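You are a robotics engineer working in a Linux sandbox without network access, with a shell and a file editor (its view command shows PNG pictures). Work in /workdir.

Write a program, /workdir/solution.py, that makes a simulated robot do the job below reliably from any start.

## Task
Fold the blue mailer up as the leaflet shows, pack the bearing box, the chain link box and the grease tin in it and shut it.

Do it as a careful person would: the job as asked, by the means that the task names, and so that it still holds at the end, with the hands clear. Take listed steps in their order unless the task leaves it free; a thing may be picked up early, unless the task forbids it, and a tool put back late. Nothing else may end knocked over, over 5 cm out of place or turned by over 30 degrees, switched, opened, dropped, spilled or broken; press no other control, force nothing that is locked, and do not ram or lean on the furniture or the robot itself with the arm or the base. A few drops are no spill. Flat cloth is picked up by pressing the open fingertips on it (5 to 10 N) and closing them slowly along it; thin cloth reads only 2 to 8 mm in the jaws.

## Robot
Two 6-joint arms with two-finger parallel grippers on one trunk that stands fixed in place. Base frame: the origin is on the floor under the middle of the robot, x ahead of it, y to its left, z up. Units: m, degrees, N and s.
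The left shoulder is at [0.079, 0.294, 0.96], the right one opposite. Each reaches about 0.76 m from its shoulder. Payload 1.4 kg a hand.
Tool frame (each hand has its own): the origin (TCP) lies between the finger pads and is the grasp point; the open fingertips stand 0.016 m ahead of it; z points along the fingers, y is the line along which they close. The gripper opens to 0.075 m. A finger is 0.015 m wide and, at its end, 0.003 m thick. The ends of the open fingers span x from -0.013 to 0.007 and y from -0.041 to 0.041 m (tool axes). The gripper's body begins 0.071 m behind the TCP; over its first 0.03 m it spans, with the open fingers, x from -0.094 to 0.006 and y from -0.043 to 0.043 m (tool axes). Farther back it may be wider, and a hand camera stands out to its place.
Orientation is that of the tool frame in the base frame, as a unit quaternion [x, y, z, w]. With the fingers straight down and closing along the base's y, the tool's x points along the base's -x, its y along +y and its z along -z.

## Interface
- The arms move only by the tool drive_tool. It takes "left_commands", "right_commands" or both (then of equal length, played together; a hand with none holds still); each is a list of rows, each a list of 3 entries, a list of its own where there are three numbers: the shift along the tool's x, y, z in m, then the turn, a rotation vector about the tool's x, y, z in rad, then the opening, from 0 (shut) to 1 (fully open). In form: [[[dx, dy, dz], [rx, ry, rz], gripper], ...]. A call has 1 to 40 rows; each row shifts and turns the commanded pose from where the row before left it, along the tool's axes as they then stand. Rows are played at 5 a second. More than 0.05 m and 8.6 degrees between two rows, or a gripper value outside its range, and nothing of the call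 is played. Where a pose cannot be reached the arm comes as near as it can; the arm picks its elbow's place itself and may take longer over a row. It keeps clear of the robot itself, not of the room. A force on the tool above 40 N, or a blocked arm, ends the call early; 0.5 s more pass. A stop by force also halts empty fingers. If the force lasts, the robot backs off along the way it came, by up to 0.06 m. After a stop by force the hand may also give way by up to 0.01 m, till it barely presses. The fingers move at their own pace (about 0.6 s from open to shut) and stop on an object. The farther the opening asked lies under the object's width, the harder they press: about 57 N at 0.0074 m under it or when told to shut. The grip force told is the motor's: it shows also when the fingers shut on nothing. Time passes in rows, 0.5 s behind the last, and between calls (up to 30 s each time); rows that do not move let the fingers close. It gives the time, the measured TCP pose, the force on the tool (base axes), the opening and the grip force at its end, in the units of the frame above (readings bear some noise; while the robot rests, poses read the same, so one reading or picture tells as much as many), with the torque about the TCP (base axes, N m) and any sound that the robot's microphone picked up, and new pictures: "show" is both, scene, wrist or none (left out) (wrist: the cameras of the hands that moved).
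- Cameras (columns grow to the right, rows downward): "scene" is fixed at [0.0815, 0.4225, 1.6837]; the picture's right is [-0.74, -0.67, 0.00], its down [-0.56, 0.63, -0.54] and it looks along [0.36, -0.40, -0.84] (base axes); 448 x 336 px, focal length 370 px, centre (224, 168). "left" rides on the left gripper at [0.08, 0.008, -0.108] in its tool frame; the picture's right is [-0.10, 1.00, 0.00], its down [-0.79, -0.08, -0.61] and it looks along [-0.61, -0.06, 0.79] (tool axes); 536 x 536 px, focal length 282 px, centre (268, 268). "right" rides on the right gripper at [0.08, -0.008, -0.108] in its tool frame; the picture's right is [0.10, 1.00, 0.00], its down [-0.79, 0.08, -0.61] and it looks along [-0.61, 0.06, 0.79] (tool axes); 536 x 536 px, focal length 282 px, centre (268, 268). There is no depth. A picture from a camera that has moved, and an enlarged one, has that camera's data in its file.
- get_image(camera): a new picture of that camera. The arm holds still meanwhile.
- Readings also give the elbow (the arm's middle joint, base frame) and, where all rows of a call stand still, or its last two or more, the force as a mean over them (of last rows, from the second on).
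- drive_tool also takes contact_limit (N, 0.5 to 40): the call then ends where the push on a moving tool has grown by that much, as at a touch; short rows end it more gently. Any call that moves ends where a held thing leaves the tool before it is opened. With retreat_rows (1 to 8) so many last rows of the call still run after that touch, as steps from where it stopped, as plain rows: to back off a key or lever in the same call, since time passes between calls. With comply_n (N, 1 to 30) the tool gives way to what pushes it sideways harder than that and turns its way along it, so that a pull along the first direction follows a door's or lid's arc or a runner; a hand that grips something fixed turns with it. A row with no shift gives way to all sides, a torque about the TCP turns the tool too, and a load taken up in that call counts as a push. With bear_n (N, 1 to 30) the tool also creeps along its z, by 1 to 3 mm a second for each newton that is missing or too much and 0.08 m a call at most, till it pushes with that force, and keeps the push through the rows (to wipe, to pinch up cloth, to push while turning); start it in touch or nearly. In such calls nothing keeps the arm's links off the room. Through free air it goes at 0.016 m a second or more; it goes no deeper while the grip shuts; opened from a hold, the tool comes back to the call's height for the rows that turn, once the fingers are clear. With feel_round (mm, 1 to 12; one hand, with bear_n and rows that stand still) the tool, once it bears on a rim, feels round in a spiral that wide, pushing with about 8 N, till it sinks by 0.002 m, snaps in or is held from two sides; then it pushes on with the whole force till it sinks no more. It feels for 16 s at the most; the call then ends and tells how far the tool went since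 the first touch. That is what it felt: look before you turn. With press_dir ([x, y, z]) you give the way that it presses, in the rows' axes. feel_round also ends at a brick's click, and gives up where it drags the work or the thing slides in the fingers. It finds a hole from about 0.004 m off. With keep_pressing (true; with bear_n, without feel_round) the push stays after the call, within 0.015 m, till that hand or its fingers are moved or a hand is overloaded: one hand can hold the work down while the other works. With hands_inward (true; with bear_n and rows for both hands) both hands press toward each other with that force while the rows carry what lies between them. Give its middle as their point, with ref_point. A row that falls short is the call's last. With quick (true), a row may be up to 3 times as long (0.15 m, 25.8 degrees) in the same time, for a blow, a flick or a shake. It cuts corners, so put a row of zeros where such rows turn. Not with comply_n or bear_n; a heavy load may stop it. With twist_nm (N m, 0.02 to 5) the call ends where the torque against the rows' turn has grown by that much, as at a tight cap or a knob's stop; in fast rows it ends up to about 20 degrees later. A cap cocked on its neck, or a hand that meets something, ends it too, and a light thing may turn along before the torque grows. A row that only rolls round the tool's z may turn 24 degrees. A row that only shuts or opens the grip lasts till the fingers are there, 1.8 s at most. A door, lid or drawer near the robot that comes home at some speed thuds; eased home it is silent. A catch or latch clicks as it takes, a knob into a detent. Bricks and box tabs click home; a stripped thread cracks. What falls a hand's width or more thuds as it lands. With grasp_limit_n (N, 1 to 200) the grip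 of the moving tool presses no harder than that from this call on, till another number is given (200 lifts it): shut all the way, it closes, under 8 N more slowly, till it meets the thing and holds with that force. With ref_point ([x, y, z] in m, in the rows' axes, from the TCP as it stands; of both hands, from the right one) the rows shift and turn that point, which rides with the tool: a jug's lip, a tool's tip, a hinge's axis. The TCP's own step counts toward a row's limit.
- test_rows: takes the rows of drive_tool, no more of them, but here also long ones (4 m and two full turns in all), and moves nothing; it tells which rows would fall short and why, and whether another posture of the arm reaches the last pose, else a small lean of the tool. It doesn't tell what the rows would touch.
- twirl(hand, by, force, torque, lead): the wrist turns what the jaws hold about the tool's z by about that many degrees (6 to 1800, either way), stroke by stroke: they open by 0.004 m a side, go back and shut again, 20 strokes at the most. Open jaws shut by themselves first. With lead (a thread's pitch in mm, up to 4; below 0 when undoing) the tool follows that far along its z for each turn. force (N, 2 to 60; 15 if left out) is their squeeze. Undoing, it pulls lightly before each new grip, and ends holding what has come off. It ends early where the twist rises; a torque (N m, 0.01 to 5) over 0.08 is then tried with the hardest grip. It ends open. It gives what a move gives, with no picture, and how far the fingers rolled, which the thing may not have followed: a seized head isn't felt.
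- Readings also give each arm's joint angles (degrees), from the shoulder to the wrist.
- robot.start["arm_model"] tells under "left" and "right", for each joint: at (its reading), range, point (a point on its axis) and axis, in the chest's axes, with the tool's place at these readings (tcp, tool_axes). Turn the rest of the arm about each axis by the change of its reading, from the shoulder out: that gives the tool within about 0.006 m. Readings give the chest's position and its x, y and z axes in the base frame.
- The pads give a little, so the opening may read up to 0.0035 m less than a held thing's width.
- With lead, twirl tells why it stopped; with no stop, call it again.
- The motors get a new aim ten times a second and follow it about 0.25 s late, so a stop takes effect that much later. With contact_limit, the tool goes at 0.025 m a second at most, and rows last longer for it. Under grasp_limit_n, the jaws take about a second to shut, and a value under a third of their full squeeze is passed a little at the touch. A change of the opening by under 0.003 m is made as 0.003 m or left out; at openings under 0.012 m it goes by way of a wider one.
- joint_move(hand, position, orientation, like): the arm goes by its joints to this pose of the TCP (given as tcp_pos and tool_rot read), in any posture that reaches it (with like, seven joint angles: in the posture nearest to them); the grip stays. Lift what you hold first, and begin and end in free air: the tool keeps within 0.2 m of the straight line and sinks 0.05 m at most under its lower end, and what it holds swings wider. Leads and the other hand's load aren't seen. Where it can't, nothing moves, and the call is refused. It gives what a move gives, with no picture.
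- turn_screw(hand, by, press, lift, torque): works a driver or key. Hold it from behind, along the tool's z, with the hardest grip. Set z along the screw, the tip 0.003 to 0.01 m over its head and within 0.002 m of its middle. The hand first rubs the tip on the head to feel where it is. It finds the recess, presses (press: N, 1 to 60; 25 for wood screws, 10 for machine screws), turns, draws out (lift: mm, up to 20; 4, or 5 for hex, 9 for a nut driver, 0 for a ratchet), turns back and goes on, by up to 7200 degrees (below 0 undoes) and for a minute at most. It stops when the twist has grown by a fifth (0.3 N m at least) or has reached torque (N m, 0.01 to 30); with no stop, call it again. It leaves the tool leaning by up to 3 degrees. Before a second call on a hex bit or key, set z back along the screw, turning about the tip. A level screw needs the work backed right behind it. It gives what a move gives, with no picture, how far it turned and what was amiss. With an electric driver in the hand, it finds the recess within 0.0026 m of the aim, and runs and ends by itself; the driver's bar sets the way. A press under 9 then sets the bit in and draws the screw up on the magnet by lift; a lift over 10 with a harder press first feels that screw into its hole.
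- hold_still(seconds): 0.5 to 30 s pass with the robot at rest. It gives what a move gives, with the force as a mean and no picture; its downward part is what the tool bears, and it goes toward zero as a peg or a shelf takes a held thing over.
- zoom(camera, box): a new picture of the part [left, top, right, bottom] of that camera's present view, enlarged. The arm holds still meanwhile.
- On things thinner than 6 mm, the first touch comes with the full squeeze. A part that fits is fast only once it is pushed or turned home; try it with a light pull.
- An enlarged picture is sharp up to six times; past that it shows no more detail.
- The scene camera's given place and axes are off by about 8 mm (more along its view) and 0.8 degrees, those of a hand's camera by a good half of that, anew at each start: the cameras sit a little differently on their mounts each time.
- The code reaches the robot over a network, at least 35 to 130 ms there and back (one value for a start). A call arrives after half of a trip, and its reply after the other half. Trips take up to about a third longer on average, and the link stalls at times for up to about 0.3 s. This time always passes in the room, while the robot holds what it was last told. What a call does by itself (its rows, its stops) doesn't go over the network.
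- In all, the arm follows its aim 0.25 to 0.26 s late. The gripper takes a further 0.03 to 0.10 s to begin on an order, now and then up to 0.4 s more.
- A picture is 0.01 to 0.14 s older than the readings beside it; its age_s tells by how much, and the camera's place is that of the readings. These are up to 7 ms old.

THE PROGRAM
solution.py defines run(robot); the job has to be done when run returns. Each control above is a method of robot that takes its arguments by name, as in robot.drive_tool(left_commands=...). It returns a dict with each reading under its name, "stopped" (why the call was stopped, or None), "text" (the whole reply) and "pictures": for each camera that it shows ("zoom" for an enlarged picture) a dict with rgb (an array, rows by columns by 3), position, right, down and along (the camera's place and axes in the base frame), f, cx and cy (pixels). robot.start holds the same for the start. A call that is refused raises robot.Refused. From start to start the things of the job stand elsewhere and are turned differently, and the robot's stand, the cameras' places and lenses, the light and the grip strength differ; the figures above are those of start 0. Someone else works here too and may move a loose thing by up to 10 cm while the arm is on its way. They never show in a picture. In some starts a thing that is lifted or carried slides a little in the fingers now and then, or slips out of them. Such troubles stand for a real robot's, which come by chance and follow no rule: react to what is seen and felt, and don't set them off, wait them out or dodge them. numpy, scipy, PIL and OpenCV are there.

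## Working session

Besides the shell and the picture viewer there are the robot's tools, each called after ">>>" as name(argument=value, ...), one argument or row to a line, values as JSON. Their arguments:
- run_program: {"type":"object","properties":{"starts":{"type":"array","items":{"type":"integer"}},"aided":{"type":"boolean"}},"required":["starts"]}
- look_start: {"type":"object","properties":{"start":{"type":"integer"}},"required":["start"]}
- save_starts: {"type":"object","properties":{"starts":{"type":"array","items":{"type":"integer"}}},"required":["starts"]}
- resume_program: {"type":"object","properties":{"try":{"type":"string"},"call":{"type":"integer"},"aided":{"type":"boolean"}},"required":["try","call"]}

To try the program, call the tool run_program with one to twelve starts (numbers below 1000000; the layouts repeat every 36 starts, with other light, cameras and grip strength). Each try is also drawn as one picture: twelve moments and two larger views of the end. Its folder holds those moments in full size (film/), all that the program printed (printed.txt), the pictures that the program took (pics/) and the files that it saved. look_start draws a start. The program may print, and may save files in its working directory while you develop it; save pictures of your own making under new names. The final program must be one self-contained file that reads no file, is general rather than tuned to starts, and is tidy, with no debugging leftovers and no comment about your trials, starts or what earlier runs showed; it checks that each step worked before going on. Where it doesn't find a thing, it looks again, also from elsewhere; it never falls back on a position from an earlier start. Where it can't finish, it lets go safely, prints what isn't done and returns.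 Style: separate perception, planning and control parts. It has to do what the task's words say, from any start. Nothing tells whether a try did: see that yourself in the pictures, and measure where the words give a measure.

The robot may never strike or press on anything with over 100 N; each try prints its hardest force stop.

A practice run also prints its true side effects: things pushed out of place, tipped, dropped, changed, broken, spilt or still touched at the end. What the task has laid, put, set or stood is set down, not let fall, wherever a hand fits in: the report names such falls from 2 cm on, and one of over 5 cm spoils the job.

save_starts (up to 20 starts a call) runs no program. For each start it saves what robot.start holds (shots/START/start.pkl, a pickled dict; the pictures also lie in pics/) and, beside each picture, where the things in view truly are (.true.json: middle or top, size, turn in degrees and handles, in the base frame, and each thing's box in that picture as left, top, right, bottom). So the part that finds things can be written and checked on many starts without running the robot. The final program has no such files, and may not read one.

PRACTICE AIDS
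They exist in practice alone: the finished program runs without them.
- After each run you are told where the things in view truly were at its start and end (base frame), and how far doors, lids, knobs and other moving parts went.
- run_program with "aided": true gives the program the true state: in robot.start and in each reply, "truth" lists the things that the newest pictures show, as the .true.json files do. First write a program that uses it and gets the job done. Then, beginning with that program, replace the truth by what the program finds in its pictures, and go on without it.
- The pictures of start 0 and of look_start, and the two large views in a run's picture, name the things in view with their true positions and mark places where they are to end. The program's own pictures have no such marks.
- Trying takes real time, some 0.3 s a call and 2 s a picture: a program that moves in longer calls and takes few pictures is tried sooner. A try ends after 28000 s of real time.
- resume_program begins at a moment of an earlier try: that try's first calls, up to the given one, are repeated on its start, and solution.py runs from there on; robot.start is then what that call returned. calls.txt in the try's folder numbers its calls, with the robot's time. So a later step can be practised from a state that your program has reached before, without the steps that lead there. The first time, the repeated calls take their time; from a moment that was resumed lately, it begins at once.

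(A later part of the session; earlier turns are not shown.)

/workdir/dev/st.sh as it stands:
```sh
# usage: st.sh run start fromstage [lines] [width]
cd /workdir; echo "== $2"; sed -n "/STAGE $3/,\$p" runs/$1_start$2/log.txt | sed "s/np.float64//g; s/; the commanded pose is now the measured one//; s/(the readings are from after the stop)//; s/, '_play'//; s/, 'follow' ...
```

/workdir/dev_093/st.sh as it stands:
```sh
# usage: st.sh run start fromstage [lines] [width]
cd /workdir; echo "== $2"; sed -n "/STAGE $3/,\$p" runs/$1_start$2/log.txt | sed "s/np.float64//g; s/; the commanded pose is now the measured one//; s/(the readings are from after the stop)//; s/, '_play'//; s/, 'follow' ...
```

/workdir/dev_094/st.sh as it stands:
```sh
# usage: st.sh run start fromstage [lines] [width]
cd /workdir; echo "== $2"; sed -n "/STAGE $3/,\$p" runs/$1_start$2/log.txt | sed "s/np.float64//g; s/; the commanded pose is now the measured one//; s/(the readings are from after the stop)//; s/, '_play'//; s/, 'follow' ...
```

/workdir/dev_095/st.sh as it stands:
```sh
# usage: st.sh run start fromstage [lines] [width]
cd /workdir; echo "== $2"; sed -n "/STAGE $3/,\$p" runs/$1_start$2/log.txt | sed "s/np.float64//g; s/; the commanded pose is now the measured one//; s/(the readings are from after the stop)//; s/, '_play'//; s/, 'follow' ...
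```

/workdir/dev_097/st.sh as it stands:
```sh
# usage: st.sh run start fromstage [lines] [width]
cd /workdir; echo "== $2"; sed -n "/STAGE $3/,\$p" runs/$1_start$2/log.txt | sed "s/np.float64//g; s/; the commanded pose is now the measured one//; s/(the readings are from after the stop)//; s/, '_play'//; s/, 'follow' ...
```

```bash
cd /workdir; for s in 72 84; do echo == $s; sh dev/st.sh 097 $s s09 300 170 | grep -E "roll_s (lower|pinch|iron|leave)|seat|FAIL|fail|click|plan R (roll|seat)" | cut -c1-150; done; echo; for f in runs/097_start*/printed.txt runs/095_start*/printed.txt; do echo $f $(grep -E "roll_s (pinch|iron)" $f | sed -E 's/.*roll_s (.).*\| T (.*)/\1[\2]/' | head -8| tr '\n' ' '); done
```

```text
== 72
plan R roll -1 -0.01 38 -1 m11 
     > roll_s lower [90, 75, 88, 88] err [4 0 7] F [-2 -5  4] | T 90 99 40 88 86
     > roll_s pinch [] err [6 3 8] F [1 1 1] | T 90 84 81 88 86
     > roll_s iron [] err [ 2  2 14] F [-2 -2 19] | T 89 85 81 88 86
     > roll_s leave [90, 90, 88, 88] err [ 1 -3 -3] F [ 0  0 -1] | T 54 57 49 88 86
plan R roll -1 -0.01 32 -1 m13 
     > roll_s lower [90, 75, 88, 88] err [-2 -3 -7] F [-3 -5  2] | T 88 82 70 87 86
     > roll_s pinch [] err [ 0 -2 -4] F [ 2  4 -3] | T 90 71 109 87 85
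     > roll_s iron [] err [-4 -2  3] F [-2 -2 18] | T 90 71 109 87 85
     > roll_s leave [90, 90, 88, 88] err [ 1 -5 -4] F [-1  1 -2] | T 90 69 109 87 85
plan R seat -1 -0.005 34 0 -1 m13 
     > seat_s work [] err [-6 -1 -4] F [-1  2 17] | T 90 70 108 87 85
     > seat_s leave [] err [-2 -1  0] F [-1 -1 -2] | T 90 70 108 87 85
plan R seat -1 -0.005 34 0 -1 m14 
     > seat_s work [] err [-4  1 -2] F [-1  0 16] | T 90 70 107 87 85
     > seat_s leave [] err [1 0 3] F [ 1  2 -1] | T 90 70 108 88 85
plan R seat -1 -0.005 34 0 -1 m14 
     > seat_s work [] err [-3  1 -2] F [-1  2 18] | T 90 70 107 87 85
     > seat_s leave [] err [ 1 -2  0] F [-1  0 -2] | T 90 70 107 88 85
FAIL the tabs of the inner_right wall would not click home [run, work, attempt, close_side, until]
plan R seat -1 -0.005 34 0 -1 m14 
     > seat_s work [] err [-15  -4 -19] F [1 0 1] | T 90 70 107 88 85
     > seat_s leave [] err [ 7 20 29] F [ 0 -1 -1] | T 90 70 107 88 85
plan R seat -1 -0.005 34 0 -1 m22 
     > seat_s work [] err [-19 -16 -44] F [0 1 1] | T 90 70 107 88 85
     > seat_s leave [] err [ 6 14 12] F [ 0  0 -2] | T 90 70 107 88 85
plan R seat -1 -0.005 18 0 -1 m17 
     > seat_s work [] err [-2  1 -2] F [-3 -2  8] | T 90 70 106 87 84
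     > seat_s leave [] err [ 8 10 16] F [ 0  1 -1] | T 90 70 106 87 84
plan R seat -1 -0.005 18 0 -1 m16 
     > seat_s work [] err [-4  0 -2] F [-2 -3  8] | T 90 70 106 87 84
     > seat_s leave [] err [ 8 10 23] F [-2 -1 -2] | T 90 70 106 87 84
plan R seat -1 -0.005 18 0 -1 m16 
     > seat_s work [] err [-1  6 -3] F [-1  0 15] | T 90 70 106 87 84
     > seat_s leave [] err [ 8 10 17] F [ 0  0 -2] | T 90 70 107 87 84
FAIL the tabs of the inner_right wall would not click home [run, work, attempt, close_side, until]
plan R seat -1 -0.005 18 0 -1 m16 
     > seat_s work [] err [ -4   0 -13] F [0 0 1] | T 90 70 106 87 83
     > seat_s leave [] err [12 17 29] F [ 0  0 -1] | T 90 70 106 87 83
plan R seat -1 -0.005 18 0 -1 m18 
     > seat_s work [] err [-14 -10 -44] F [-1  1  1] | T 90 70 106 87 82
     > seat_s leave [] err [11 15 21] F [ 0 -1 -2] | T 90 70 106 87 82
plan R seat -1 -0.005 18 0 -1 m26 
     > seat_s work [] err [ 4  7 -3] F [-1 -1 15] | T 90 70 106 87 82
     > seat_s leave [] err [12 11 12] F [-1  0 -2] | T 90 70 106 87 82
plan R seat -1 -0.005 18 0 -1 m26 
     > seat_s work [] err [ 0  4 -4] F [-2 -1 17] | T 90 71 105 87 82
     > seat_s leave [] err [ 8  9 10] F [-1  1 -1] | T 90 70 106 87 82
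plan R seat -1 -0.005 18 0 -1 m26 
     > seat_s work [] err [-2  0 -4] F [-2  0 17] | T 90 71 105 87 82
     > seat_s leave [] err [ 7  7 11] F [ 0  1 -2] | T 90 70 106 87 82
FAIL the tabs of the inner_right wall would not click home [run, work, attempt, close_side, until]
== 84
plan R roll -1 -0.014 30 -1 m13 
     > roll_s lower [90, 75, 88, 88] err [ 7 -1  3] F [-2 -6  3] | T 90 99 44 88 86
     > roll_s pinch [] err [11  2  3] F [ 0 -2  0] | T 90 81 85 88 86
     > roll_s iron [] err [ 5  2 10] F [-1 -1 21] | T 90 81 86 88 86
     > roll_s leave [90, 90, 88, 88] err [ 7 -3 -3] F [-1 -1 -2] | T 52 56 51 88 86
plan R roll -1 -0.01 32 -1 m16 
     > roll_s lower [90, 75, 88, 88] err [ 1 -2 -9] F [-3 -5  2] | T 88 81 72 88 85
     > roll_s pinch [] err [ 4 -3 -8] F [ 1  5 -2] | T 90 69 111 88 85
     > roll_s iron [] err [ 0 -3  2] F [-1 -1 20] | T 90 68 112 88 85
     > roll_s leave [90, 90, 88, 88] err [ 6 -5 -5] F [-1 -1 -2] | T 90 70 108 88 85
plan R seat -1 -0.005 34 0 -1 m16 
     > seat_s work [] err [ 0  0 -2] F [ 1  1 16] | T 90 70 106 88 85
     > seat_s leave [] err [ 3 -2  3] F [ 0  0 -2] | T 90 70 107 88 85
plan R seat -1 -0.005 34 0 -1 m17 
     > seat_s work [] err [-2  0 -3] F [ 0  1 18] | T 90 71 105 88 85
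     > seat_s leave [] err [2 2 4] F [-1 -1 -1] | T 90 70 106 88 85
plan R seat -1 -0.005 34 0 -1 m17 
     > seat_s work [] err [ 1  2 -4] F [ 2  2 16] | T 54 52 66 88 85
     > seat_s leave [] err [2 0 2] F [ 0  0 -2] | T 52 52 66 88 85
FAIL the tabs of the inner_right wall would not click home [run, work, attempt, close_side, until]
plan R roll -1 -0.01 32 -1 m17 
     > roll_s lower [90, 75, 88, 88] err [ -4  -4 -10] F [-3 -5  2] | T 88 69 86 88 85
     > roll_s pinch [] err [-2 -2 -8] F [2 6 0] | T 90 68 112 88 85
   SOUND 452 click, click
     > roll_s iron [] err [-7 -3 -1] F [-4 -4 19] | T 90 80 100 88 87
     > roll_s leave [90, 90, 88, 88] err [ 0 -4 -3] F [ 0  0 -2] | T 90 81 98 88 87
     > roll_s lower [90, 75, 88, 88] err [1 2 0] F [0 1 5] | T 90 100 44 88 88
     > roll_s pinch [] err [2 0 2] F [-3  4  4] | T 90 75 95 88 88
     > roll_s iron [] err [-3 -1  3] F [-2  0 26] | T 90 74 97 88 88
     > roll_s leave [90, 90, 88, 88] err [-2  0 -2] F [ 0  0 -2] | T 52 55 58 88 88
     > roll_s lower [90, 75, 88, 88] err [-3  2 -3] F [0 1 2] | T 89 75 75 88 88
     > roll_s pinch [] err [-2  2 -2] F [-3  0  1] | T 90 73 107 88 88
   SOUND 492 click, click
     > roll_s iron [] err [-3  1 -3] F [-1  0 21] | T 90 80 100 89 88
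     > roll_s leave [90, 90, 88, 88] err [-1  0 -3] F [ 0 -1 -2] | T 90 80 99 89 88

runs/097_start72/printed.txt
runs/097_start73/printed.txt
runs/097_start75/printed.txt
runs/097_start76/printed.txt
runs/097_start77/printed.txt
runs/097_start79/printed.txt
runs/097_start80/printed.txt
runs/097_start81/printed.txt
runs/097_start82/printed.txt
runs/097_start83/printed.txt
runs/097_start84/printed.txt
runs/097_start86/printed.txt
runs/095_start38/printed.txt
runs/095_start42/printed.txt
runs/095_start49/printed.txt
runs/095_start51/printed.txt
runs/095_start56/printed.txt
runs/095_start64/printed.txt
runs/095_start67/printed.txt
runs/095_start71/printed.txt
```

```bash
cd /workdir; cat dev/st.sh; for r in 095 097; do for d in runs/${r}_start*; do s=${d##*start}; for st in s09 s10; do echo $r $s $st $(sh dev/st.sh $r $s $st 400 200 | grep -E "roll_s (pinch|iron)|SOUND|seat_s work" | sed -E 's/.*(roll|seat)_s (.).*\| T (.*)/\2[\3]/; s/.*SOUND [0-9]+ //' | head -9| tr '\n' ' '); done; done; done | cut -c1-210
```

```text
# usage: st.sh run start fromstage [lines] [width]
cd /workdir; echo "== $2"; sed -n "/STAGE $3/,\$p" runs/$1_start$2/log.txt | sed "s/np.float64//g; s/; the commanded pose is now the measured one//; s/(the readings are from after the stop)//; s/, '_play'//; s/, 'follow'//; s/'//g" | grep -v '^   STOP\|^  *SOUND.*thud$' | head -${4:-60} | cut -c1-${5:-140}
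095 38 s09 p[90 87 77 88 86] i[90 86 78 88 86] p[90 68 112 88 85] click, click i[90 80 100 88 87] p[90 70 110 87 88] i[90 71 109 87 88] click, click w[90 95 86 89 88]
095 38 s10 p[90 70 110 87 88] i[90 71 109 87 88] click, click w[90 95 86 89 88]
095 42 s09 p[90 70 110 87 86] click, click i[90 80 100 88 86] p[90 75 94 88 88] i[90 74 96 88 88] p[90 72 108 88 88] click, click i[90 80 100 89 88]
095 42 s10 p[90 75 94 88 88] i[90 74 96 88 88] p[90 72 108 88 88] click, click i[90 80 100 89 88]
095 49 s09 p[90 81 85 88 85] i[90 80 87 88 85] p[90 70 110 88 85] i[90 78 102 88 85] click, click p[90 73 107 87 87] click, click i[90 82 98 89 89]
095 49 s10 p[90 73 107 87 87] click, click i[90 82 98 89 89]
095 51 s09 p[90 69 111 86 85] i[90 68 112 87 85] p[90 68 112 88 84] i[90 68 112 88 84] click, click w[90 80 99 88 84] p[90 74 106 88 88] click, click i[90 81 100 89 88]
095 51 s10 p[90 74 106 88 88] click, click i[90 81 100 89 88]
095 56 s09 p[90 68 112 87 86] i[90 68 112 87 86] p[90 68 112 88 85] i[90 71 109 88 85] click, click w[90 82 98 88 85] p[90 74 107 88 88] click, click i[90 81 100 89 88]
095 56 s10 p[90 74 107 88 88] click, click i[90 81 100 89 88]
095 64 s09 p[90 72 108 88 85] click, click i[90 80 100 88 85] p[90 76 93 88 88] i[89 72 102 88 88] click, click w[90 95 86 89 88]
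095 64 s10 p[90 76 93 88 88] i[89 72 102 88 88] click, click w[90 95 86 89 88]
095 67 s09 p[90 72 108 88 86] click, click i[90 80 100 88 86] p[90 86 80 89 88] i[89 85 80 89 88] p[90 74 106 88 88] click, click i[90 80 100 88 88]
095 67 s10 p[90 86 80 89 88] i[89 85 80 89 88] p[90 74 106 88 88] click, click i[90 80 100 88 88]
095 71 s09 p[90 72 108 88 86] click, click i[90 81 100 88 86] p[90 73 107 88 88] click, click i[90 81 99 89 88]
095 71 s10 p[90 73 107 88 88] click, click i[90 81 99 89 88]
097 72 s09 p[90 84 81 88 86] i[89 85 81 88 86] p[90 71 109 87 85] i[90 71 109 87 85] w[90 70 108 87 85] w[90 70 107 87 85] w[90 70 107 87 85] w[90 70 107 88 85] w[90 70 107 88 85]
097 72 s10
097 73 s09 p[90 70 110 88 85] click, click i[90 80 100 88 85] p[90 74 96 88 88] i[90 72 100 88 88] p[90 72 108 88 88] click, click i[90 82 98 89 88]
097 73 s10 p[90 74 96 88 88] i[90 72 100 88 88] p[90 72 108 88 88] click, click i[90 82 98 89 88]
097 75 s09 p[90 69 111 86 85] i[90 69 111 87 85] p[90 69 111 88 85] i[90 70 110 87 85] p[90 75 105 88 85] i[90 75 105 88 85] click, click w[90 80 99 88 88] p[90 76 93 88 88]
097 75 s10 p[90 76 93 88 88] i[89 76 95 88 88] p[90 70 110 88 88] click, click i[90 82 99 89 88]
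097 76 s09 p[90 71 109 87 86] click, click i[90 80 100 87 86] p[90 74 96 88 88] i[90 73 99 88 88] p[90 70 110 88 88] click, click i[90 80 100 89 88]
097 76 s10 p[90 74 96 88 88] i[90 73 99 88 88] p[90 70 110 88 88] click, click i[90 80 100 89 88]
097 77 s09 p[90 69 111 88 86] click, click i[90 80 100 88 86] p[90 75 106 88 88] click, click i[90 81 99 89 88]
097 77 s10 p[90 75 106 88 88] click, click i[90 81 99 89 88]
097 79 s09 p[90 74 106 88 86] click, click i[90 80 100 88 86] p[90 74 106 88 88] click, click i[90 81 100 89 88]
097 79 s10 p[90 74 106 88 88] click, click i[90 81 100 89 88]
097 80 s09 p[90 72 108 88 87] click, click i[90 81 99 88 87] p[90 71 110 87 88] click, click i[90 81 100 89 88]
097 80 s10 p[90 71 110 87 88] click, click i[90 81 100 89 88]
097 81 s09 p[90 84 81 88 86] i[90 84 82 88 86] p[90 69 111 88 85] click, click i[90 80 100 88 85] p[90 73 107 88 88] click, click i[90 83 98 89 88]
097 81 s10 p[90 73 107 88 88] click, click i[90 83 98 89 88]
097 82 s09 p[90 83 82 88 86] i[90 83 83 88 86] p[90 73 108 88 86] i[90 74 106 88 86] click, click w[90 85 96 88 85] p[90 72 108 87 88] click, click i[90 81 100 88 88]
097 82 s10 p[90 72 108 87 88] click, click i[90 81 100 88 88]
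097 83 s09 p[90 74 96 88 86] i[89 73 100 88 86] p[90 69 111 88 86] i[90 71 109 88 86] click, click w[90 84 96 88 86] p[90 76 93 88 88] i[90 75 95 88 88] p[90 72 108 88 88]
097 83 s10 p[90 76 93 88 88] i[90 75 95 88 88] p[90 72 108 88 88] click, click i[90 81 100 89 88]
097 84 s09 p[90 81 85 88 86] i[90 81 86 88 86] p[90 69 111 88 85] i[90 68 112 88 85] w[90 70 106 88 85] w[90 71 105 88 85] w[54 52 66 88 85] p[90 68 112 88 85] click, click
097 84 s10 p[90 75 95 88 88] i[90 74 97 88 88] p[90 73 107 88 88] click, click i[90 80 100 89 88]
097 86 s09 p[90 77 91 88 86] i[90 76 94 88 86] p[90 71 109 88 85] click, click i[90 80 101 88 86] p[90 73 107 88 88] click, click i[90 81 99 89 88]
097 86 s10 p[90 73 107 88 88] click, click i[90 81 99 89 88]
```

```bash
cd /workdir; cat dev/z2.py; cat dev/x_dev.py; cat tmp/ed.py; grep -n "roll_side" tmp/*.py | head
```

```text
@around(Worker,'play')
def _(plain,job,hand,stroke,*parts):
    kind=stroke.design.func.__name__ if stroke.design else ''
    if kind!='lift_stroke': return plain(job,hand,stroke,*parts)
    for name in parts or stroke.parts:
        steps=stroke.parts[name]
        cuts={'touch':[0,4,6,8],'work':[0,1,2,3,5,99]}.get(name,[0,99])
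        for a,b in zip(cuts,cuts[1:]):
            s=copy(stroke); s.parts={name:steps[a:b]}; plain(job,hand,s,name)
            if name in ('touch','work') and b<6 or b==8: job.body.look(hand)
            T=true_angles(job.body.robot); arm=job.arms[hand]
            log('     >',job.body.robot.n,name,b,'err',np.round((arm.pose().p-arm.goal().p)*1e3,1),np.round(job.body.reply[hand+'_force']),'| T',T.get('outer_right'),T.get('inner_right'))
    COUNT.append(1)
    if len(COUNT)>=2: raise SystemExit
COUNT=[]
run=resume('095_start56/s08',9)


# ---- development only ----
import pickle, time, os, sys, types, traceback
np.set_printoptions(precision=4, suppress=True, linewidth=200)
def log(*a):
    open('log.txt','a').write(' '.join(str(x) for x in a)+'\n')
class Counted:
    def __init__(s,robot,n=0): s._r=robot; s.n=n; s.start=robot.start; s.Refused=robot.Refused; s.T={}; s.t=0; s._up(robot.start); s.A=true_angles(s); s.M=None; s.S={}
    def _up(s,r):
        s.t=r.get('time_s',s.t)
        if r.get('truth'): s.T=s.T|{t['name'].replace('blue mailer ',''):t for t in r['truth']}
    def __getattr__(s,k):
        if k.startswith('_'): raise AttributeError(k)
        f=getattr(s._r,k)
        def g(**kw):
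            try: r=f(**kw)
            except s.Refused as e: log('   REFUSED',k,str(e)[:200]); raise
            finally: s.n+=1
            s._up(r)
            A=true_angles(s); ch=[f"{short(n)}={v:.0f}" for n,v in sorted(A.items()) if abs(v-s.A.get(n,v))>2.5]
            s.A|={n:v for n,v in A.items() if abs(v-s.A.get(n,999))>2.5}
            m=s.T.get('blue mailer')
            if m and (s.M is None or np.abs((np.r_[m['centre'],m['yaw']/400,m['tilt']/400]-s.M)).max()>.0035):
                s.M=np.r_[m['centre'],m['yaw']/400,m['tilt']/400]; ch.append(f"M={m['centre']} {m['yaw']+90:.0f} t{m['tilt']:.0f}")
            for n,t in s.T.items():
                if 'centre' in t and 'now' not in t and n!='blue mailer' and np.abs(np.subtract(t['centre'],s.S.setdefault(n,t['centre']))).max()>.008:
                    s.S[n]=t['centre']; ch.append(f"{n}={t['centre']}")
            for h in HANDS:
                if np.linalg.norm(r.get(h+'_force',0))>30: ch.append(f"F{h[0]}={np.round(r[h+'_force']).astype(int)}")
            if ch: log(f'      #{s.n}',*ch)
            if r.get('heard'): log('   SOUND',s.n,r.get('heard'))
            if r.get('stopped'): log('   STOP',s.n,r['stopped'][:160]); open('stop%d.txt'%s.n,'w').write(r['text']+'\n'+str({k:(v if 'commands' not in k else len(v)) for k,v in kw.items()}))
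            return r
        return g
TN={'front wall':'front','back wall':'back','lid':'lid','tuck flap':'tuck'}
for _s in ('left','right'):
    for _a,_b in (('front ear','ear_front'),('back ear','ear_back'),('outer wall','outer'),('wall top','top'),('inner wall','inner'),('lid wing','wing')): TN[_s+' '+_a]=_b+'_'+_s
def short(n): return n.replace('_left','L').replace('_right','R').replace('ear_front','ef').replace('ear_back','eb')
def true_angles(robot): return {TN.get(k,k):t['now'] for k,t in robot.T.items() if 'now' in t}
def show_args(d):
    f=lambda a:('z%s'%np.round(a[:,2],1) if a.ndim==2 else str(np.round(a,3))) if isinstance(a,np.ndarray) else str(round(a,3) if isinstance(a,float) else '%s..%s'%(a[0],np.round(a[-1])) if isinstance(a,tuple) and isinstance(a[0],tuple) else '' if isinstance(a,(list,Pose,dict)) else getattr(a,'name',a))
    return d.func.__name__[:-7]+' '+' '.join(map(f,d.args)).replace('  ',' ').replace('. ',' ')
def err(body,h):
    a=body.arms[h]; return f"err {np.round((a.pose().p-a.goal().p)*1e3).astype(int)} F {np.round(body.reply[h+'_force']).astype(int)}"
def _reg():
    m=types.ModuleType('<run_path>'); m.__dict__.update(globals()); sys.modules['<run_path>']=m
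def dump(name,views,M,T,guess=None,spread=None):
    pickle.dump(([(dict(rgb=v.rgb,f=v.f,cx=v.centre[0],cy=v.centre[1]),v.pose.p,v.pose.R,v.blockers,v.slack) for v in views],M.pose.p,M.pose.R,M.angles,T,guess and (guess.pose.p,guess.pose.R,guess.angles),spread),open(name+'.pkl','wb'))
def save(name,job):
    _reg(); body=job.body; keep=body.robot,body.reply,job.left_to_do; n=body.robot.n
    body.robot=body.reply=None; job.left_to_do=len(job.left_to_do)
    try: pickle.dump((job,n),open(name+'.pkl','wb'))
    finally: body.robot,body.reply,job.left_to_do=keep
def load(path,robot):
    _reg(); job,n=pickle.load(open('/workdir/runs/'+path+'.pkl','rb')); job.body.robot=Counted(robot,n); job.body.reply=robot.start
    job.left_to_do=job.steps()[-job.left_to_do:]
    if job.mailer: job.mailer=job.mailer.bent({})
    job.__dict__.setdefault('resting',None)
    job.spares={[s for s in SPARES if s.name==k.name][0]:v for k,v in job.spares.items()}
    job.tray={[s for s in SPARES if s.name==k.name][0]:v for k,v in job.tray.items()}
    JOB[:]=[job]
    return job
JOB=[]
def around(owner,name):
    def deco(f):
        plain=owner[name] if isinstance(owner,dict) else getattr(owner,name)
        def g(*a,**k): return f(plain,*a,**k)
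        g.__name__=g.__qualname__=name
        if isinstance(owner,dict): owner[name]=g
        else: setattr(owner,name,g)
    return deco
@around(Worker,'__init__')
def _(plain,job,robot): plain(job,Counted(robot)); JOB[:]=[job]
@around(globals(),'choose_stroke')
def _(plain,model,mailer,designs,*a):
    t=time.process_time(); s=plain(model,mailer,designs,*a); h='L' if model.chain.points[0][1]>0 else 'R'
    if not QUIET or not s: log('plan',h,(show_args(s.design)+' m%.0f'%s.merit) if s else 'NONE '+(designs[0].func.__name__ if len(designs) else ''),'%.0fs'%(time.process_time()-t) if time.process_time()-t>4 else '')
    return s
@around(globals(),'track_mailer')
def _(plain,views,guess,spread,*a):
    seen=plain(views,guess,spread,*a); r=JOB[0].body.robot; M=seen.mailer; T=true_angles(r); un=seen.unsure(spread)
    off=[n for n in spread if abs(T.get(n,M.angles[n])-M.angles[n])>2.5]
    log(f"  see#{r.n}",np.round(M.pose.p[:2],3),'%.0f'%heading(M.pose.R[:,0]),'s%.2f/%d'%(seen.share(),len(seen.shown)),*[f"{short(n)}={M.angles[n]:.0f}"+(f"({T[n]:.0f})" if n in off else '') for n in spread if spread[n]>3 or n in off],[short(n) for n in un] or '')
    if un or off or not T: dump(f'see{r.n:03d}',views,M,r.T,guess,spread)
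    return seen
@around(globals(),'search_mailer')
def _(plain,views,guess):
    m=plain(views,guess); log('  SEARCH',np.round(m.pose.p[:2],3),'%.0f'%heading(m.pose.R[:,0])); return m
@around(globals(),'find_spare')
def _(plain,view,s):
    f=plain(view,s); job=JOB[0]; r=job.body.robot; t=r.T.get(s.name)
    log(f'  spare#{r.n}',s.name[:2]+(' -' if f is None else f" {np.round(f.p[:2],3)}"+(f" d{np.round((f.p[:2]-t['centre'][:2])*1e3)} {wrap(heading(f.R[:,0])-t['yaw'],180)*s.faces:.0f}" if t else '')))
    dump(f'spa{r.n:03d}',[view],job.mailer,r.T); return f
@around(Calibration,'is_sound')
def _(plain,c):
    log('  misfits',np.round(c.misfits,1).tolist(),'tips',list(c.tips),np.round(c.blank.p[:2],3),'%.0f'%heading(c.blank.R[:,0])); return plain(c)
@around(Job,'attempt')
def _(plain,job,step):
    k=len(job.steps())-len(job.left_to_do); save('s%02d'%k,job)
    log('STAGE s%02d'%k,job.left_to_do[0][0],'#%d'%job.body.robot.n,'t%.0f'%job.body.robot.t)
    if k>=STOP_AT[0]: raise SystemExit
    return plain(job,step)
STOP_AT=[99]
@around(JobFailed,'__init__')
def _(plain,e,*a):
    plain(e,*a); log('FAIL',str(a[0])[:200],[f.name for f in traceback.extract_stack()[-9:-2] if f.name not in ('g','_')])
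for _n in ('drag','slide'):
    @around(Worker,_n)
    def _(plain,job,strokes,goal,_n=_n): log(_n,np.round(goal.p[:2],3),'%.0f'%heading(goal.R[:,0]),*[show_args(s.design)+' m%.0f'%s.merit for s in strokes.values()]); return plain(job,strokes,goal)
@around(Worker,'plan_move')
def _(plain,*a):
    QUIET.append(1)
    try: return plain(*a)
    finally: QUIET.pop()
QUIET=[]
@around(Worker,'free_hands')
def _(plain,job): log('free_hands #%d'%job.body.robot.n); return plain(job)
def guarded(f):
    def run(robot):
        try: f(robot); log('END #%d'%JOB[0].body.robot.n,'t%.0f'%JOB[0].body.robot.t)
        except SystemExit: pass
        except Exception as e: log("EXC",repr(e)[:600],[(f.name,f.lineno) for f in traceback.extract_tb(e.__traceback__) if f.name not in ('g','_')][2:])
    return run
run=guarded(run)
def resume(path,stop=99,before=None):
    STOP_AT[0]=stop
    def go(robot):
        job=load(path,robot)
        if before: before(job)
        job.work()
        for hand in HANDS: job.park(hand)
    return guarded(go)
def auto(paths,stop=99,before=None):
    def go(robot):
        _reg(); q=np.r_[joint_reading(robot.start,'left'),joint_reading(robot.start,'right')]
        def miss(p):
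            j,n=pickle.load(open('/workdir/runs/'+p+'.pkl','rb')); return np.abs(np.r_[j.arms['left'].q,j.arms['right'].q]-q).max()
        p=min(paths,key=miss); log('RESUME',p,round(miss(p),4))
        resume(p,stop(p) if callable(stop) else stop,before)(robot)
    return go
def chunked(n):
    plain=Body.move
    def move(self,hand,steps,**k):
        if not any(s.bends for s in steps): return plain(self,hand,steps,**k)
        for i in range(0,len(steps),n):
            plain(self,hand,steps[i:i+n],**k); b=steps[i:i+n][-1].bends or {}
            log('     >',*[f"{short(a)}={v:.0f}" for a,v in b.items()],err(self,hand),'| T',*[f"{short(a)}={true_angles(self.robot).get(a,-99):.1f}" for a in b])
    Body.move=move
LOGGED=[]
def sub(p,a,b,n=1):
    p='/workdir/dev/'+p+'.py'; s=open(p).read(); assert s.count(a)>=1,(p,a); open(p,'w').write(s.replace(a,b) if n==0 else s.replace(a,b,n))
def between(p,a,b,new):
    p='/workdir/dev/'+p+'.py'; s=open(p).read(); i=s.index(a); j=s.index(b,i) if b else len(s); open(p,'w').write(s[:i]+new+s[j:])
tmp/dry.py:23:    @around(Job,'roll_side')
tmp/e6.py:119:    def roll_side(self, side):
tmp/e6.py:144:                self.roll_side(side)
tmp/e7.py:181:    def roll_side(self, side):
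tmp/lib.py:2645:    def roll_side(self, side):
tmp/lib.py:2667:                self.roll_side(side)
tmp/lib_bg.py:2514:    def roll_side(self, side):
tmp/lib_bg.py:2536:                self.roll_side(side)
```

```bash
cd /workdir; sh dev/st.sh 097 76 s05 75 150
```

```text
== 76
STAGE s05 fold in the right front ear #212 t532
plan R push ear_front_right -0.012 0.044 166 0.03 0.004 z[ 0.1 0.8 -0.6] z[ 0  0.7 -0.7] m14 
plan L press left [0  0.19 0 ] (0, 0, 0) m28 
  see#214 [0.368 0.243] 3 s0.94/147 
  see#219 [0.368 0.244] 3 s0.97/149 
      #220 efR=37 front=87
      #222 efR=41 M=[0.375, 0.245, 0.741] 1 t0
      #223 efR=34
  see#226 [0.361 0.247] 1 s0.96/322 front=86 efR=89(34) [efR]
  see#226 [0.36  0.247] 1 s0.93/334 front=86 efR=24(34) [efR]
  see#226 [0.361 0.247] 1 s0.96/366 front=86 efR=34 
  see#228 [0.36  0.247] 1 s0.95/635 front=86 efR=113(34) [efR]
  see#228 [0.36  0.247] 1 s0.92/650 front=86 efR=24(34) [efR]
  see#228 [0.36  0.247] 1 s0.98/684 front=86 efR=34 
plan R push ear_front_right -0.012 0.044 166 0.03 0.004 z[ 0  0.5 -0.9] z[ 0  0.7 -0.7] m13 
  see#231 [0.361 0.247] 0 s0.96/261 
      #232 efR=41
      #234 efR=36
      #235 efR=47 front=82
  see#238 [0.362 0.246] 0 s0.82/327 front=82 efR=47 
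  see#238 [0.362 0.246] 0 s0.82/327 front=82 efR=47 
  see#240 [0.361 0.246] 0 s0.89/565 front=82 efR=47 
  see#240 [0.361 0.246] 0 s0.89/565 front=82 efR=47 
  see#240 [0.361 0.246] 0 s0.89/564 front=82 efR=47 
plan R push ear_front_right -0.012 0.044 166 0.03 0.004 z[ 0  0.5 -0.9] z[ 0  0.7 -0.7] m13 
  see#243 [0.36  0.247] 1 s0.96/319 
      #244 efR=64 front=88
      #245 efR=56
      #246 efR=49
      #247 back=69 front=83
  see#250 [0.362 0.247] 0 s0.97/415 front=84 efR=49 
  see#250 [0.362 0.247] 0 s0.97/415 front=84 efR=49 
  see#252 [0.361 0.247] 0 s0.97/647 front=84 efR=48 
  see#252 [0.361 0.247] 0 s0.97/647 front=84 efR=48 
  see#252 [0.361 0.247] 0 s0.97/647 front=84 efR=48 
plan R push ear_front_right -0.012 0.044 166 0.03 0.004 z[ 0  0.5 -0.9] z[ 0  0.7 -0.7] m16 
  see#255 [0.36  0.247] 1 s0.97/317 
      #256 efR=59 front=86
      #258 efR=50
      #259 front=83
  see#262 [0.361 0.247] 0 s0.96/418 front=84 efR=49 
  see#262 [0.361 0.247] 0 s0.96/419 front=84 efR=49 
  see#264 [0.361 0.247] 1 s0.96/651 front=84 efR=48 
  see#264 [0.361 0.247] 1 s0.96/653 front=84 efR=48 
  see#264 [0.361 0.247] 1 s0.96/653 front=84 efR=48 
FAIL the ear_front_right would not fold in [run, work, attempt, fold_ear, until]
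free_hands #264
  see#271 [0.361 0.245] 1 s0.97/323 front=83 efR=48 [efR]
  see#271 [0.361 0.245] 1 s0.97/324 front=83 efR=-3(48) [efR]
  see#273 [0.362 0.246] 1 s0.97/537 front=83 efR=46 [efR]
  see#273 [0.362 0.246] 1 s0.92/571 front=83 efR=-3(48) [efR]
  see#273 [0.362 0.246] 1 s0.97/537 front=83 efR=31(48) [efR]
  see#275 [0.361 0.246] 1 s0.96/741 front=83 efR=48 
  see#275 [0.361 0.246] 1 s0.90/773 front=83 efR=-3(48) [efR]
  see#275 [0.361 0.246] 1 s0.95/742 front=83 efR=48 
plan R push ear_front_right -0.012 0.044 166 0.03 0.004 z[ 0  0.5 -0.9] z[ 0  0.7 -0.7] m18 
plan L press left [0  0.19 0 ] (0, 0, 0) m28 
  see#277 [0.361 0.245] 0 s0.92/152 
  see#282 [0.361 0.246] 1 s0.96/291 
      #284 efR=169 front=79
      #285 efR=91
  see#287 [0.362 0.247] 1 s0.95/381 front=79 efR=94(91) 
  see#287 [0.362 0.247] 1 s0.95/381 front=79 efR=94 
STAGE s06 fold in the right back ear #287 t781
plan R push ear_back_right 0.012 0.044 166 0.03 0.004 z[-0.3 0.6 -0.7] z[ 0.6 0.5 -0.6] m6 
plan L press left [0  0.19 0 ] (0, 0, 0) m25 
plan R NONE  
plan R push ear_back_right 0.012 0.044 166 0.03 0.007 z[-0.1 0.8 -0.6] z[ 0.6 0.5 -0.6] m10 
plan L press left [0  0.19 0 ] (0, 0, 0) m19 
drag [0.425 0.243] -26 press right [ 0  -0.185 0  ] (15, 0, 0) m29 press left [0  0.185 0  ] (15, -25, 45) m13
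  see#292 [0.361 0.246] 1 s0.89/329 efR=94(91) 
      #295 M=[0.422, 0.249, 0.742] -20 t0
  see#297 [0.414 0.246] -21 s0.72/145 efR=94(91) [floor]
drag [0.425 0.243] -26 press right [ 0  -0.185 0  ] (15, 0, 0) m29 press left [0  0.185 0  ] (0, 0, 0) m24
  see#303 [0.408 0.249] -20 s0.92/310 efR=94(91) 
```

```bash
cd /workdir; ls runs/097_start76 | grep -v "^see\|^spa" | head -30; sed -n '1,3p;218,226p' runs/097_start76/calls.txt | cut -c1-260; sed -n '451,502p' dev/e_strokes.py
```

```text
calls.txt
film
film.png
log.txt
pics
printed.txt
s00.pkl
s01.pkl
s02.pkl
s03.pkl
s04.pkl
s05.pkl
s06.pkl
s07.pkl
s08.pkl
s09.pkl
s10.pkl
s11.pkl
s12.pkl
s13.pkl
s14.pkl
s15.pkl
solution.py
1 1.0 s drive_tool
2 1.0 s get_image
3 1.1 s get_image
218 554.1 s drive_tool
219 554.2 s get_image
220 556.9 s drive_tool
221 558.2 s drive_tool
222 559.4 s drive_tool
223 567.4 s drive_tool
224 572.8 s drive_tool
225 572.9 s get_image
226 573.0 s get_image
def push_stroke(name, along, radius, top, lever, early, first, last, mailer):
    """Pushes a flap round with the fingertips, and lets it spring back.

    lever: no part of the fingers may touch it nearer to its crease than this;
    early: how much sooner than their tips the fingers may meet it farther out;
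    first and last: the tool's orientations at the two ends of the push, in the mailer's frame."""
    swing, now = Swing(mailer, name, along), mailer.angles[name]
    rest = max(now, rest_angle(top))
    extent = (PANELS[name].outline - PANELS[name].hinge) @ PANELS[name].axis - along

    def step(angle, behind=0.0, force=0.0):
        R = mailer.pose.R @ Pose(R=first).toward(Pose(R=last), np.clip((angle - now) / (top - now), 0, 1)).R
        way = swing.radial(angle + 90)
        step = Step(at(R, swing.point(angle, radius, -CARD / 2 - behind), leading_corner(R, way)),
                    force=force * way, bends={name: angle if force or behind > 0.01 else max(angle, rest)})
        centres, radii = step.pose @ HAND_SPHERES[:, :3] - swing.centre, HAND_SPHERES[:, 3]
        out, height = centres @ swing.radial(angle), centres @ swing.axis
        facing = (out > 0) & (out < radius + 0.012) & (height > extent.min() - radii / 2) & (height < extent.max() + radii / 2)
        ahead = 0.004 if behind else np.interp(angle, (now, now + 60), (early, 0.004))
        allowed = np.where(out < lever, 0.0, ahead) - behind / 2
        step.fits = not np.any(facing & (centres @ way + radii + CARD / 2 > allowed))
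        return step

    start, clear = step(now, 0.009 + early), step(rest - 5, 0.008)
    angles = [*np.linspace(now, top, 2 + int(top - now) // 12), *[top] * 4]
    return Stroke(
        handled=(name,),
        approach=[Step(start.pose @ Pose(-0.055 * EZ), gap=0.0), start],
        work=[step(a, force=0.3 + 0.85 * spring_moment(name, a, now) / radius) for a in angles],
        leave=[step(a) for a in np.linspace(top, rest, 6)[1:]] + [clear, Step(clear.pose @ Pose(-0.06 * EZ))])


ATTITUDES = [turn(EZ, bearing) @ turn(EY, -lean) @ turn(EZ, roll) @ DOWN
             for lean, bearings in ((0, 1), (15, 6), (30, 12), (42, 16), (54, 18))
             for bearing in np.arange(bearings) * 360 / bearings for roll in range(0, 360, 30)]


def steered_designs(design, model, mailer, space_at):
    """Fills in the two orientations of a design: pairs, near to each other, that suit its two ends."""
    firsts, lasts = [], []
    for R in ATTITUDES:
        stroke = design(R, R, mailer)
        work = stroke.parts["work"]
        for suited, steps in ((firsts, [work[0], *stroke.parts["approach"]]), (lasts, work[-1:])):
            end = Stroke(stroke.handled, end=steps)
            end.rate(model, space_at, 3.0)
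            if end.merit > 3.0:
                suited.append((min(end.merit, 16), R, end.postures[0]))
    pairs = sorted(product(firsts, lasts), key=lambda pair: (
        6 * np.abs(pair[0][2] - pair[1][2]).sum() - min(pair[0][0], pair[1][0])))
    return [partial(design, first[1], last[1]) for first, last in pairs[:80]]
```

```bash
cd /workdir; cat dev/f_ctl.py
```

```text
# =============================================================================
# Control
# =============================================================================

ROW_TIME = 0.2


class Arm:
    """One arm's state, and the rows that make its soft joints follow a path.

    hold: the stroke by which it holds the mailer; astray: the robot's command may differ from the one kept here."""

    def __init__(self, start, hand):
        self.hand, self.model = hand, ArmModel(start, hand)
        self.chain = self.model.chain
        self.q = joint_reading(start, hand)
        self.aim, self.command = self.q.copy(), self.q.copy()
        self.way, self.force = np.zeros(6), np.zeros(3)
        self.gap = min(FULL_GAP, start[hand + "_finger_gap"])
        self.trim = np.zeros((2, 6))
        self.hold, self.astray = None, False

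    def pose(self):
        return self.model.tool(self.q, self.way)

    def goal(self):
        return self.model.tool(self.aim, self.way)

    def sunk(self):
        """How far the hand is below its goal."""
        return self.goal().p[2] - self.pose().p[2]

    def camera(self):
        return self.model.camera(self.q + self.model.give(self.q, self.force), self.way)

    def spheres(self):
        """The room that the arm takes, both where it is and where it is told to be."""
        return np.vstack([arm_spheres(self.model, q, self.gap) for q in (self.aim, self.command)])

    def lag(self):
        """How far each joint trails its command, for the way it last went."""
        load = np.abs(self.chain.weight_torque(self.aim))
        friction = np.radians([0.33, 0.4, 0.7, 0.5, 0.6, 0.6] + load * [0, 0.09, 0.02, 0.7, 0.7, 0])
        forward = (1 + self.way) / 2
        return self.way * friction + forward * self.trim[1] + (1 - forward) * self.trim[0]

    def learn_lag(self):
        """Takes most of what the resting arm is short of its aim into the lag."""
        self.trim += (0.5 + 0.25 * np.array([-self.way, self.way])) * np.clip(self.aim - self.q, -0.012, 0.012)

    def row_counts(self, steps, speed):
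        counts, pose = [], self.goal()
        for step in steps:
            distance, angle = pose.gap(step.pose)
            pace, pose = (step.speed or speed) * ROW_TIME, step.pose
            counts.append(int(max(1, np.ceil(max(distance / pace, angle / min(7.0, pace * 400)) - 0.02))))
        return counts

    def track(self, steps, speed, counts=None):
        """Joint aims, gaps and forces, one for each row, along straight lines through the steps."""
        out, q, pose, gap, force = [], self.aim, self.goal(), self.gap, self.force
        for step, count in zip(steps, self.row_counts(steps, speed) if counts is None else counts):
            new_gap = gap if step.gap is None else step.gap
            for k in np.arange(1, count + 1) / count:
                q, miss = self.model.solve(pose.toward(step.pose, k), q, self.way, margin=np.radians(1.5))
                if miss > 0.002:
                    raise JobFailed(f"the {self.hand} arm cannot reach {np.round(step.pose.p, 3)}")
                out.append((q, gap + k * (new_gap - gap), force + k * (step.force - force)))
            pose, gap, force = step.pose, new_gap, step.force
        return out

    def joint_track(self, postures, gap=None):
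        out, q = [], self.aim
        for posture in postures:
            travel = self.chain.forward(q)[0].gap(self.chain.forward(posture)[0])[0]
            count = int(max(1, np.ceil(max(np.degrees(np.abs(posture - q)).max() / 7, travel / 0.035))))
            out += [(q + (posture - q) * k / count, self.gap if gap is None else gap, np.zeros(3))
                    for k in range(1, count + 1)]
            q = posture
        return out

    def advance(self, aim, gap, force):
        """The command that brings the joints to this aim against their friction."""
        change = aim - self.aim
        self.way = np.where(np.abs(change) > np.radians(0.04), np.sign(change),
                            np.clip(self.way + change / np.radians(0.04), -1, 1))
        self.aim, self.gap, self.force = aim, gap, force
        self.trim *= np.exp(-np.abs(change).max())
        return self.clamp(aim + self.lag() + self.chain.lead(aim, force))

    def clamp(self, q):
        return np.clip(q, self.chain.limits[:, 0] + 0.004, self.chain.limits[:, 1] - 0.004)

    def rows_needed(self, start, command):
        distance, angle = self.chain.forward(start)[0].gap(self.chain.forward(command)[0])
        return int(max(1, np.ceil(max(distance / 0.046, angle / 8.2))))

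    def rows(self, start, command, gap, count):
        first, last = self.chain.forward(start)[0], self.chain.forward(command)[0]
        poses = [first.toward(last, k / count) for k in range(count + 1)]
        changes = [before.inverse() @ pose for before, pose in zip(poses, poses[1:])]
        return [[change.p.tolist(), log_rot(change.R).tolist(), float(np.clip(gap / FULL_GAP, 0, 1))]
                for change in changes]

    def start_afresh(self, command):
        self.aim, self.command = self.q.copy(), command.copy()
        self.way, self.force, self.hold = np.zeros(6), np.zeros(3), None


class Body:
    """Both arms and the cameras, behind the robot's calls."""

    def __init__(self, robot):
        self.robot, self.reply = robot, robot.start
        self.arms = {hand: Arm(robot.start, hand) for hand in HANDS}
        self.clicks = 0

    def _call(self, control, **arguments):
        try:
            self.reply = getattr(self.robot, control)(**arguments)
        except self.robot.Refused as refusal:
            raise JobFailed(str(refusal)) from refusal
        self.clicks += str(self.reply.get("heard")).count("click")
        for hand, arm in self.arms.items():
            if hand + "_joint angles" in self.reply:
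                arm.q = joint_reading(self.reply, hand)
        return self.reply

    def _play(self, frames, **options):
        """Plays frames, each a joint command and a gap for every moving hand, in as few calls as may be."""
        stops = 0
        while frames:
            rows, ends = {hand: [] for hand in frames[0]}, []
            for frame in frames:
                count = max(self.arms[hand].rows_needed(self.arms[hand].command, frame[hand][0]) for hand in frame)
                if ends and ends[-1] + count > 40:
                    break
                for hand, (command, gap) in frame.items():
                    rows[hand] += self.arms[hand].rows(self.arms[hand].command, command, gap, count)
                    self.arms[hand].command = command
                ends.append(len(rows[hand]))
            reply = self._call("drive_tool", **{hand + "_commands": r for hand, r in rows.items()}, **options)
            if reply["stopped"]:
                stops += 1
                row, holds = self._after_stop(reply["stopped"], stops)
                frames = [holds | frame for frame in frames[min(len(frames) - 1, np.searchsorted(ends, row)):]]
            elif "out of reach" in reply["text"]:
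                raise JobFailed(re.search(r".*out of reach.*", reply["text"])[0])
            else:
                frames = frames[len(ends):]

    def _after_stop(self, reason, count):
        """A stop leaves both arms slack. Work goes on if card has only left the fingers, or if the hand that holds
        the mailer was jolted, once and not by the other arm; this gives the row, and the holding hand's command."""
        holds = {hand: (arm.command, arm.gap) for hand, arm in self.arms.items() if arm.hold}
        for arm in self.arms.values():
            arm.command, arm.astray = arm.q.copy(), True
        where = re.search(r"row (\d+) \((\w+) hand", reason)
        apart = sphere_distances(*(arm_spheres(arm.model, arm.q, arm.gap) for arm in self.arms.values())).min() > 0.015
        if where and (count < 4 and "left the tool" in reason or count < 2 and "force" in reason and where[2] in holds and apart):
            return int(where[1]), holds
        raise JobFailed(reason)

    def follow(self, tracks, rest=1, **options):
        """Plays the arms' tracks together; the shorter one holds still at its end."""
        count = max(len(track) for track in tracks.values()) + rest
        commands = {hand: [(self.arms[hand].advance(*point), point[1]) for point in track] for hand, track in tracks.items()}
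        self._play([{hand: c[min(k, len(c) - 1)] for hand, c in commands.items()} for k in range(count)], **options)

    def move(self, hand, steps, speed=0.04, **options):
        """One hand goes through its steps; if the other holds the work down, it leans against the push."""
        tracks, holder = {hand: self.arms[hand].track(steps, speed)}, self.arms[other(hand)]
        if holder.hold and (any(force[:2].any() for _, _, force in tracks[hand]) or holder.force[:2].any()):
            tracks[holder.hand] = [(holder.aim, holder.gap, bracing(force, holder.force[2]))
                                   for _, _, force in tracks[hand]]
        self.follow(tracks, **options)

    def move_both(self, steps, speed=0.04, **options):
        """Both hands go through their steps, keeping pace with each other."""
        counts = np.max([self.arms[hand].row_counts(steps[hand], speed) for hand in HANDS], 0)
        self.follow({hand: self.arms[hand].track(steps[hand], speed, counts) for hand in HANDS}, **options)

    def settle(self, hand, within=0.003):
        """Nudges the joints that have stuck well short of their aim or slid past it."""
        arm = self.arms[hand]
        for _ in range(2):
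            arm.learn_lag()
            if arm.pose().gap(arm.goal())[0] < within:
                break
            error = arm.aim - arm.q
            arm.way = np.where(error * arm.way > 0, np.sign(error), 0.6 * np.sign(error) * (np.abs(error) > 0.003))
            self.follow({hand: [(arm.aim, arm.gap, arm.force)]}, rest=2)

    def resync(self, hand):
        """Gives a free arm an absolute command, so that later rows start from a known pose."""
        arm, pose = self.arms[hand], pose_reading(self.reply, hand).shifted(0.004 * EZ)
        self._call("joint_move", hand=hand, position=pose.p.tolist(), orientation=self.reply[hand + "_tool_rot"],
                   like=self.reply[hand + "_joint angles"])
        arm.start_afresh(arm.chain.inverse(pose, arm.q)[0])
        arm.astray = False

    def withdraw(self, hand, way, release=True):
        """Shifts the fingers by this much from wherever they are told to be; first they release what they hold."""
        arm = self.arms[hand]
        if release:
            arm.gap = min(FULL_GAP, self.gap(hand) + 0.02 * (self.gap(hand) > 0.001))
        shift = pose_reading(self.reply, hand).R.T @ way / 12
        arm.hold, arm.astray = None, True
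        self._call("drive_tool", **{hand + "_commands": [[(k * shift).tolist(), [0, 0, 0], arm.gap / FULL_GAP]
                                                         for k in [0] * 5 + [1] * 12 + [0] * 2]})

    def gap(self, hand):
        return self.reply[hand + "_finger_gap"]

    def look(self, camera):
        picture = self.robot.get_image(camera=camera)["pictures"][camera]
        blockers = np.vstack([arm_spheres(arm.model, arm.q, arm.gap) for arm in self.arms.values()])
        if camera not in HANDS:
            return View(picture, blockers=blockers)
        return View(picture, self.arms[camera].camera(), blockers, 8 if self.arms[camera].force.any() else 1)
```

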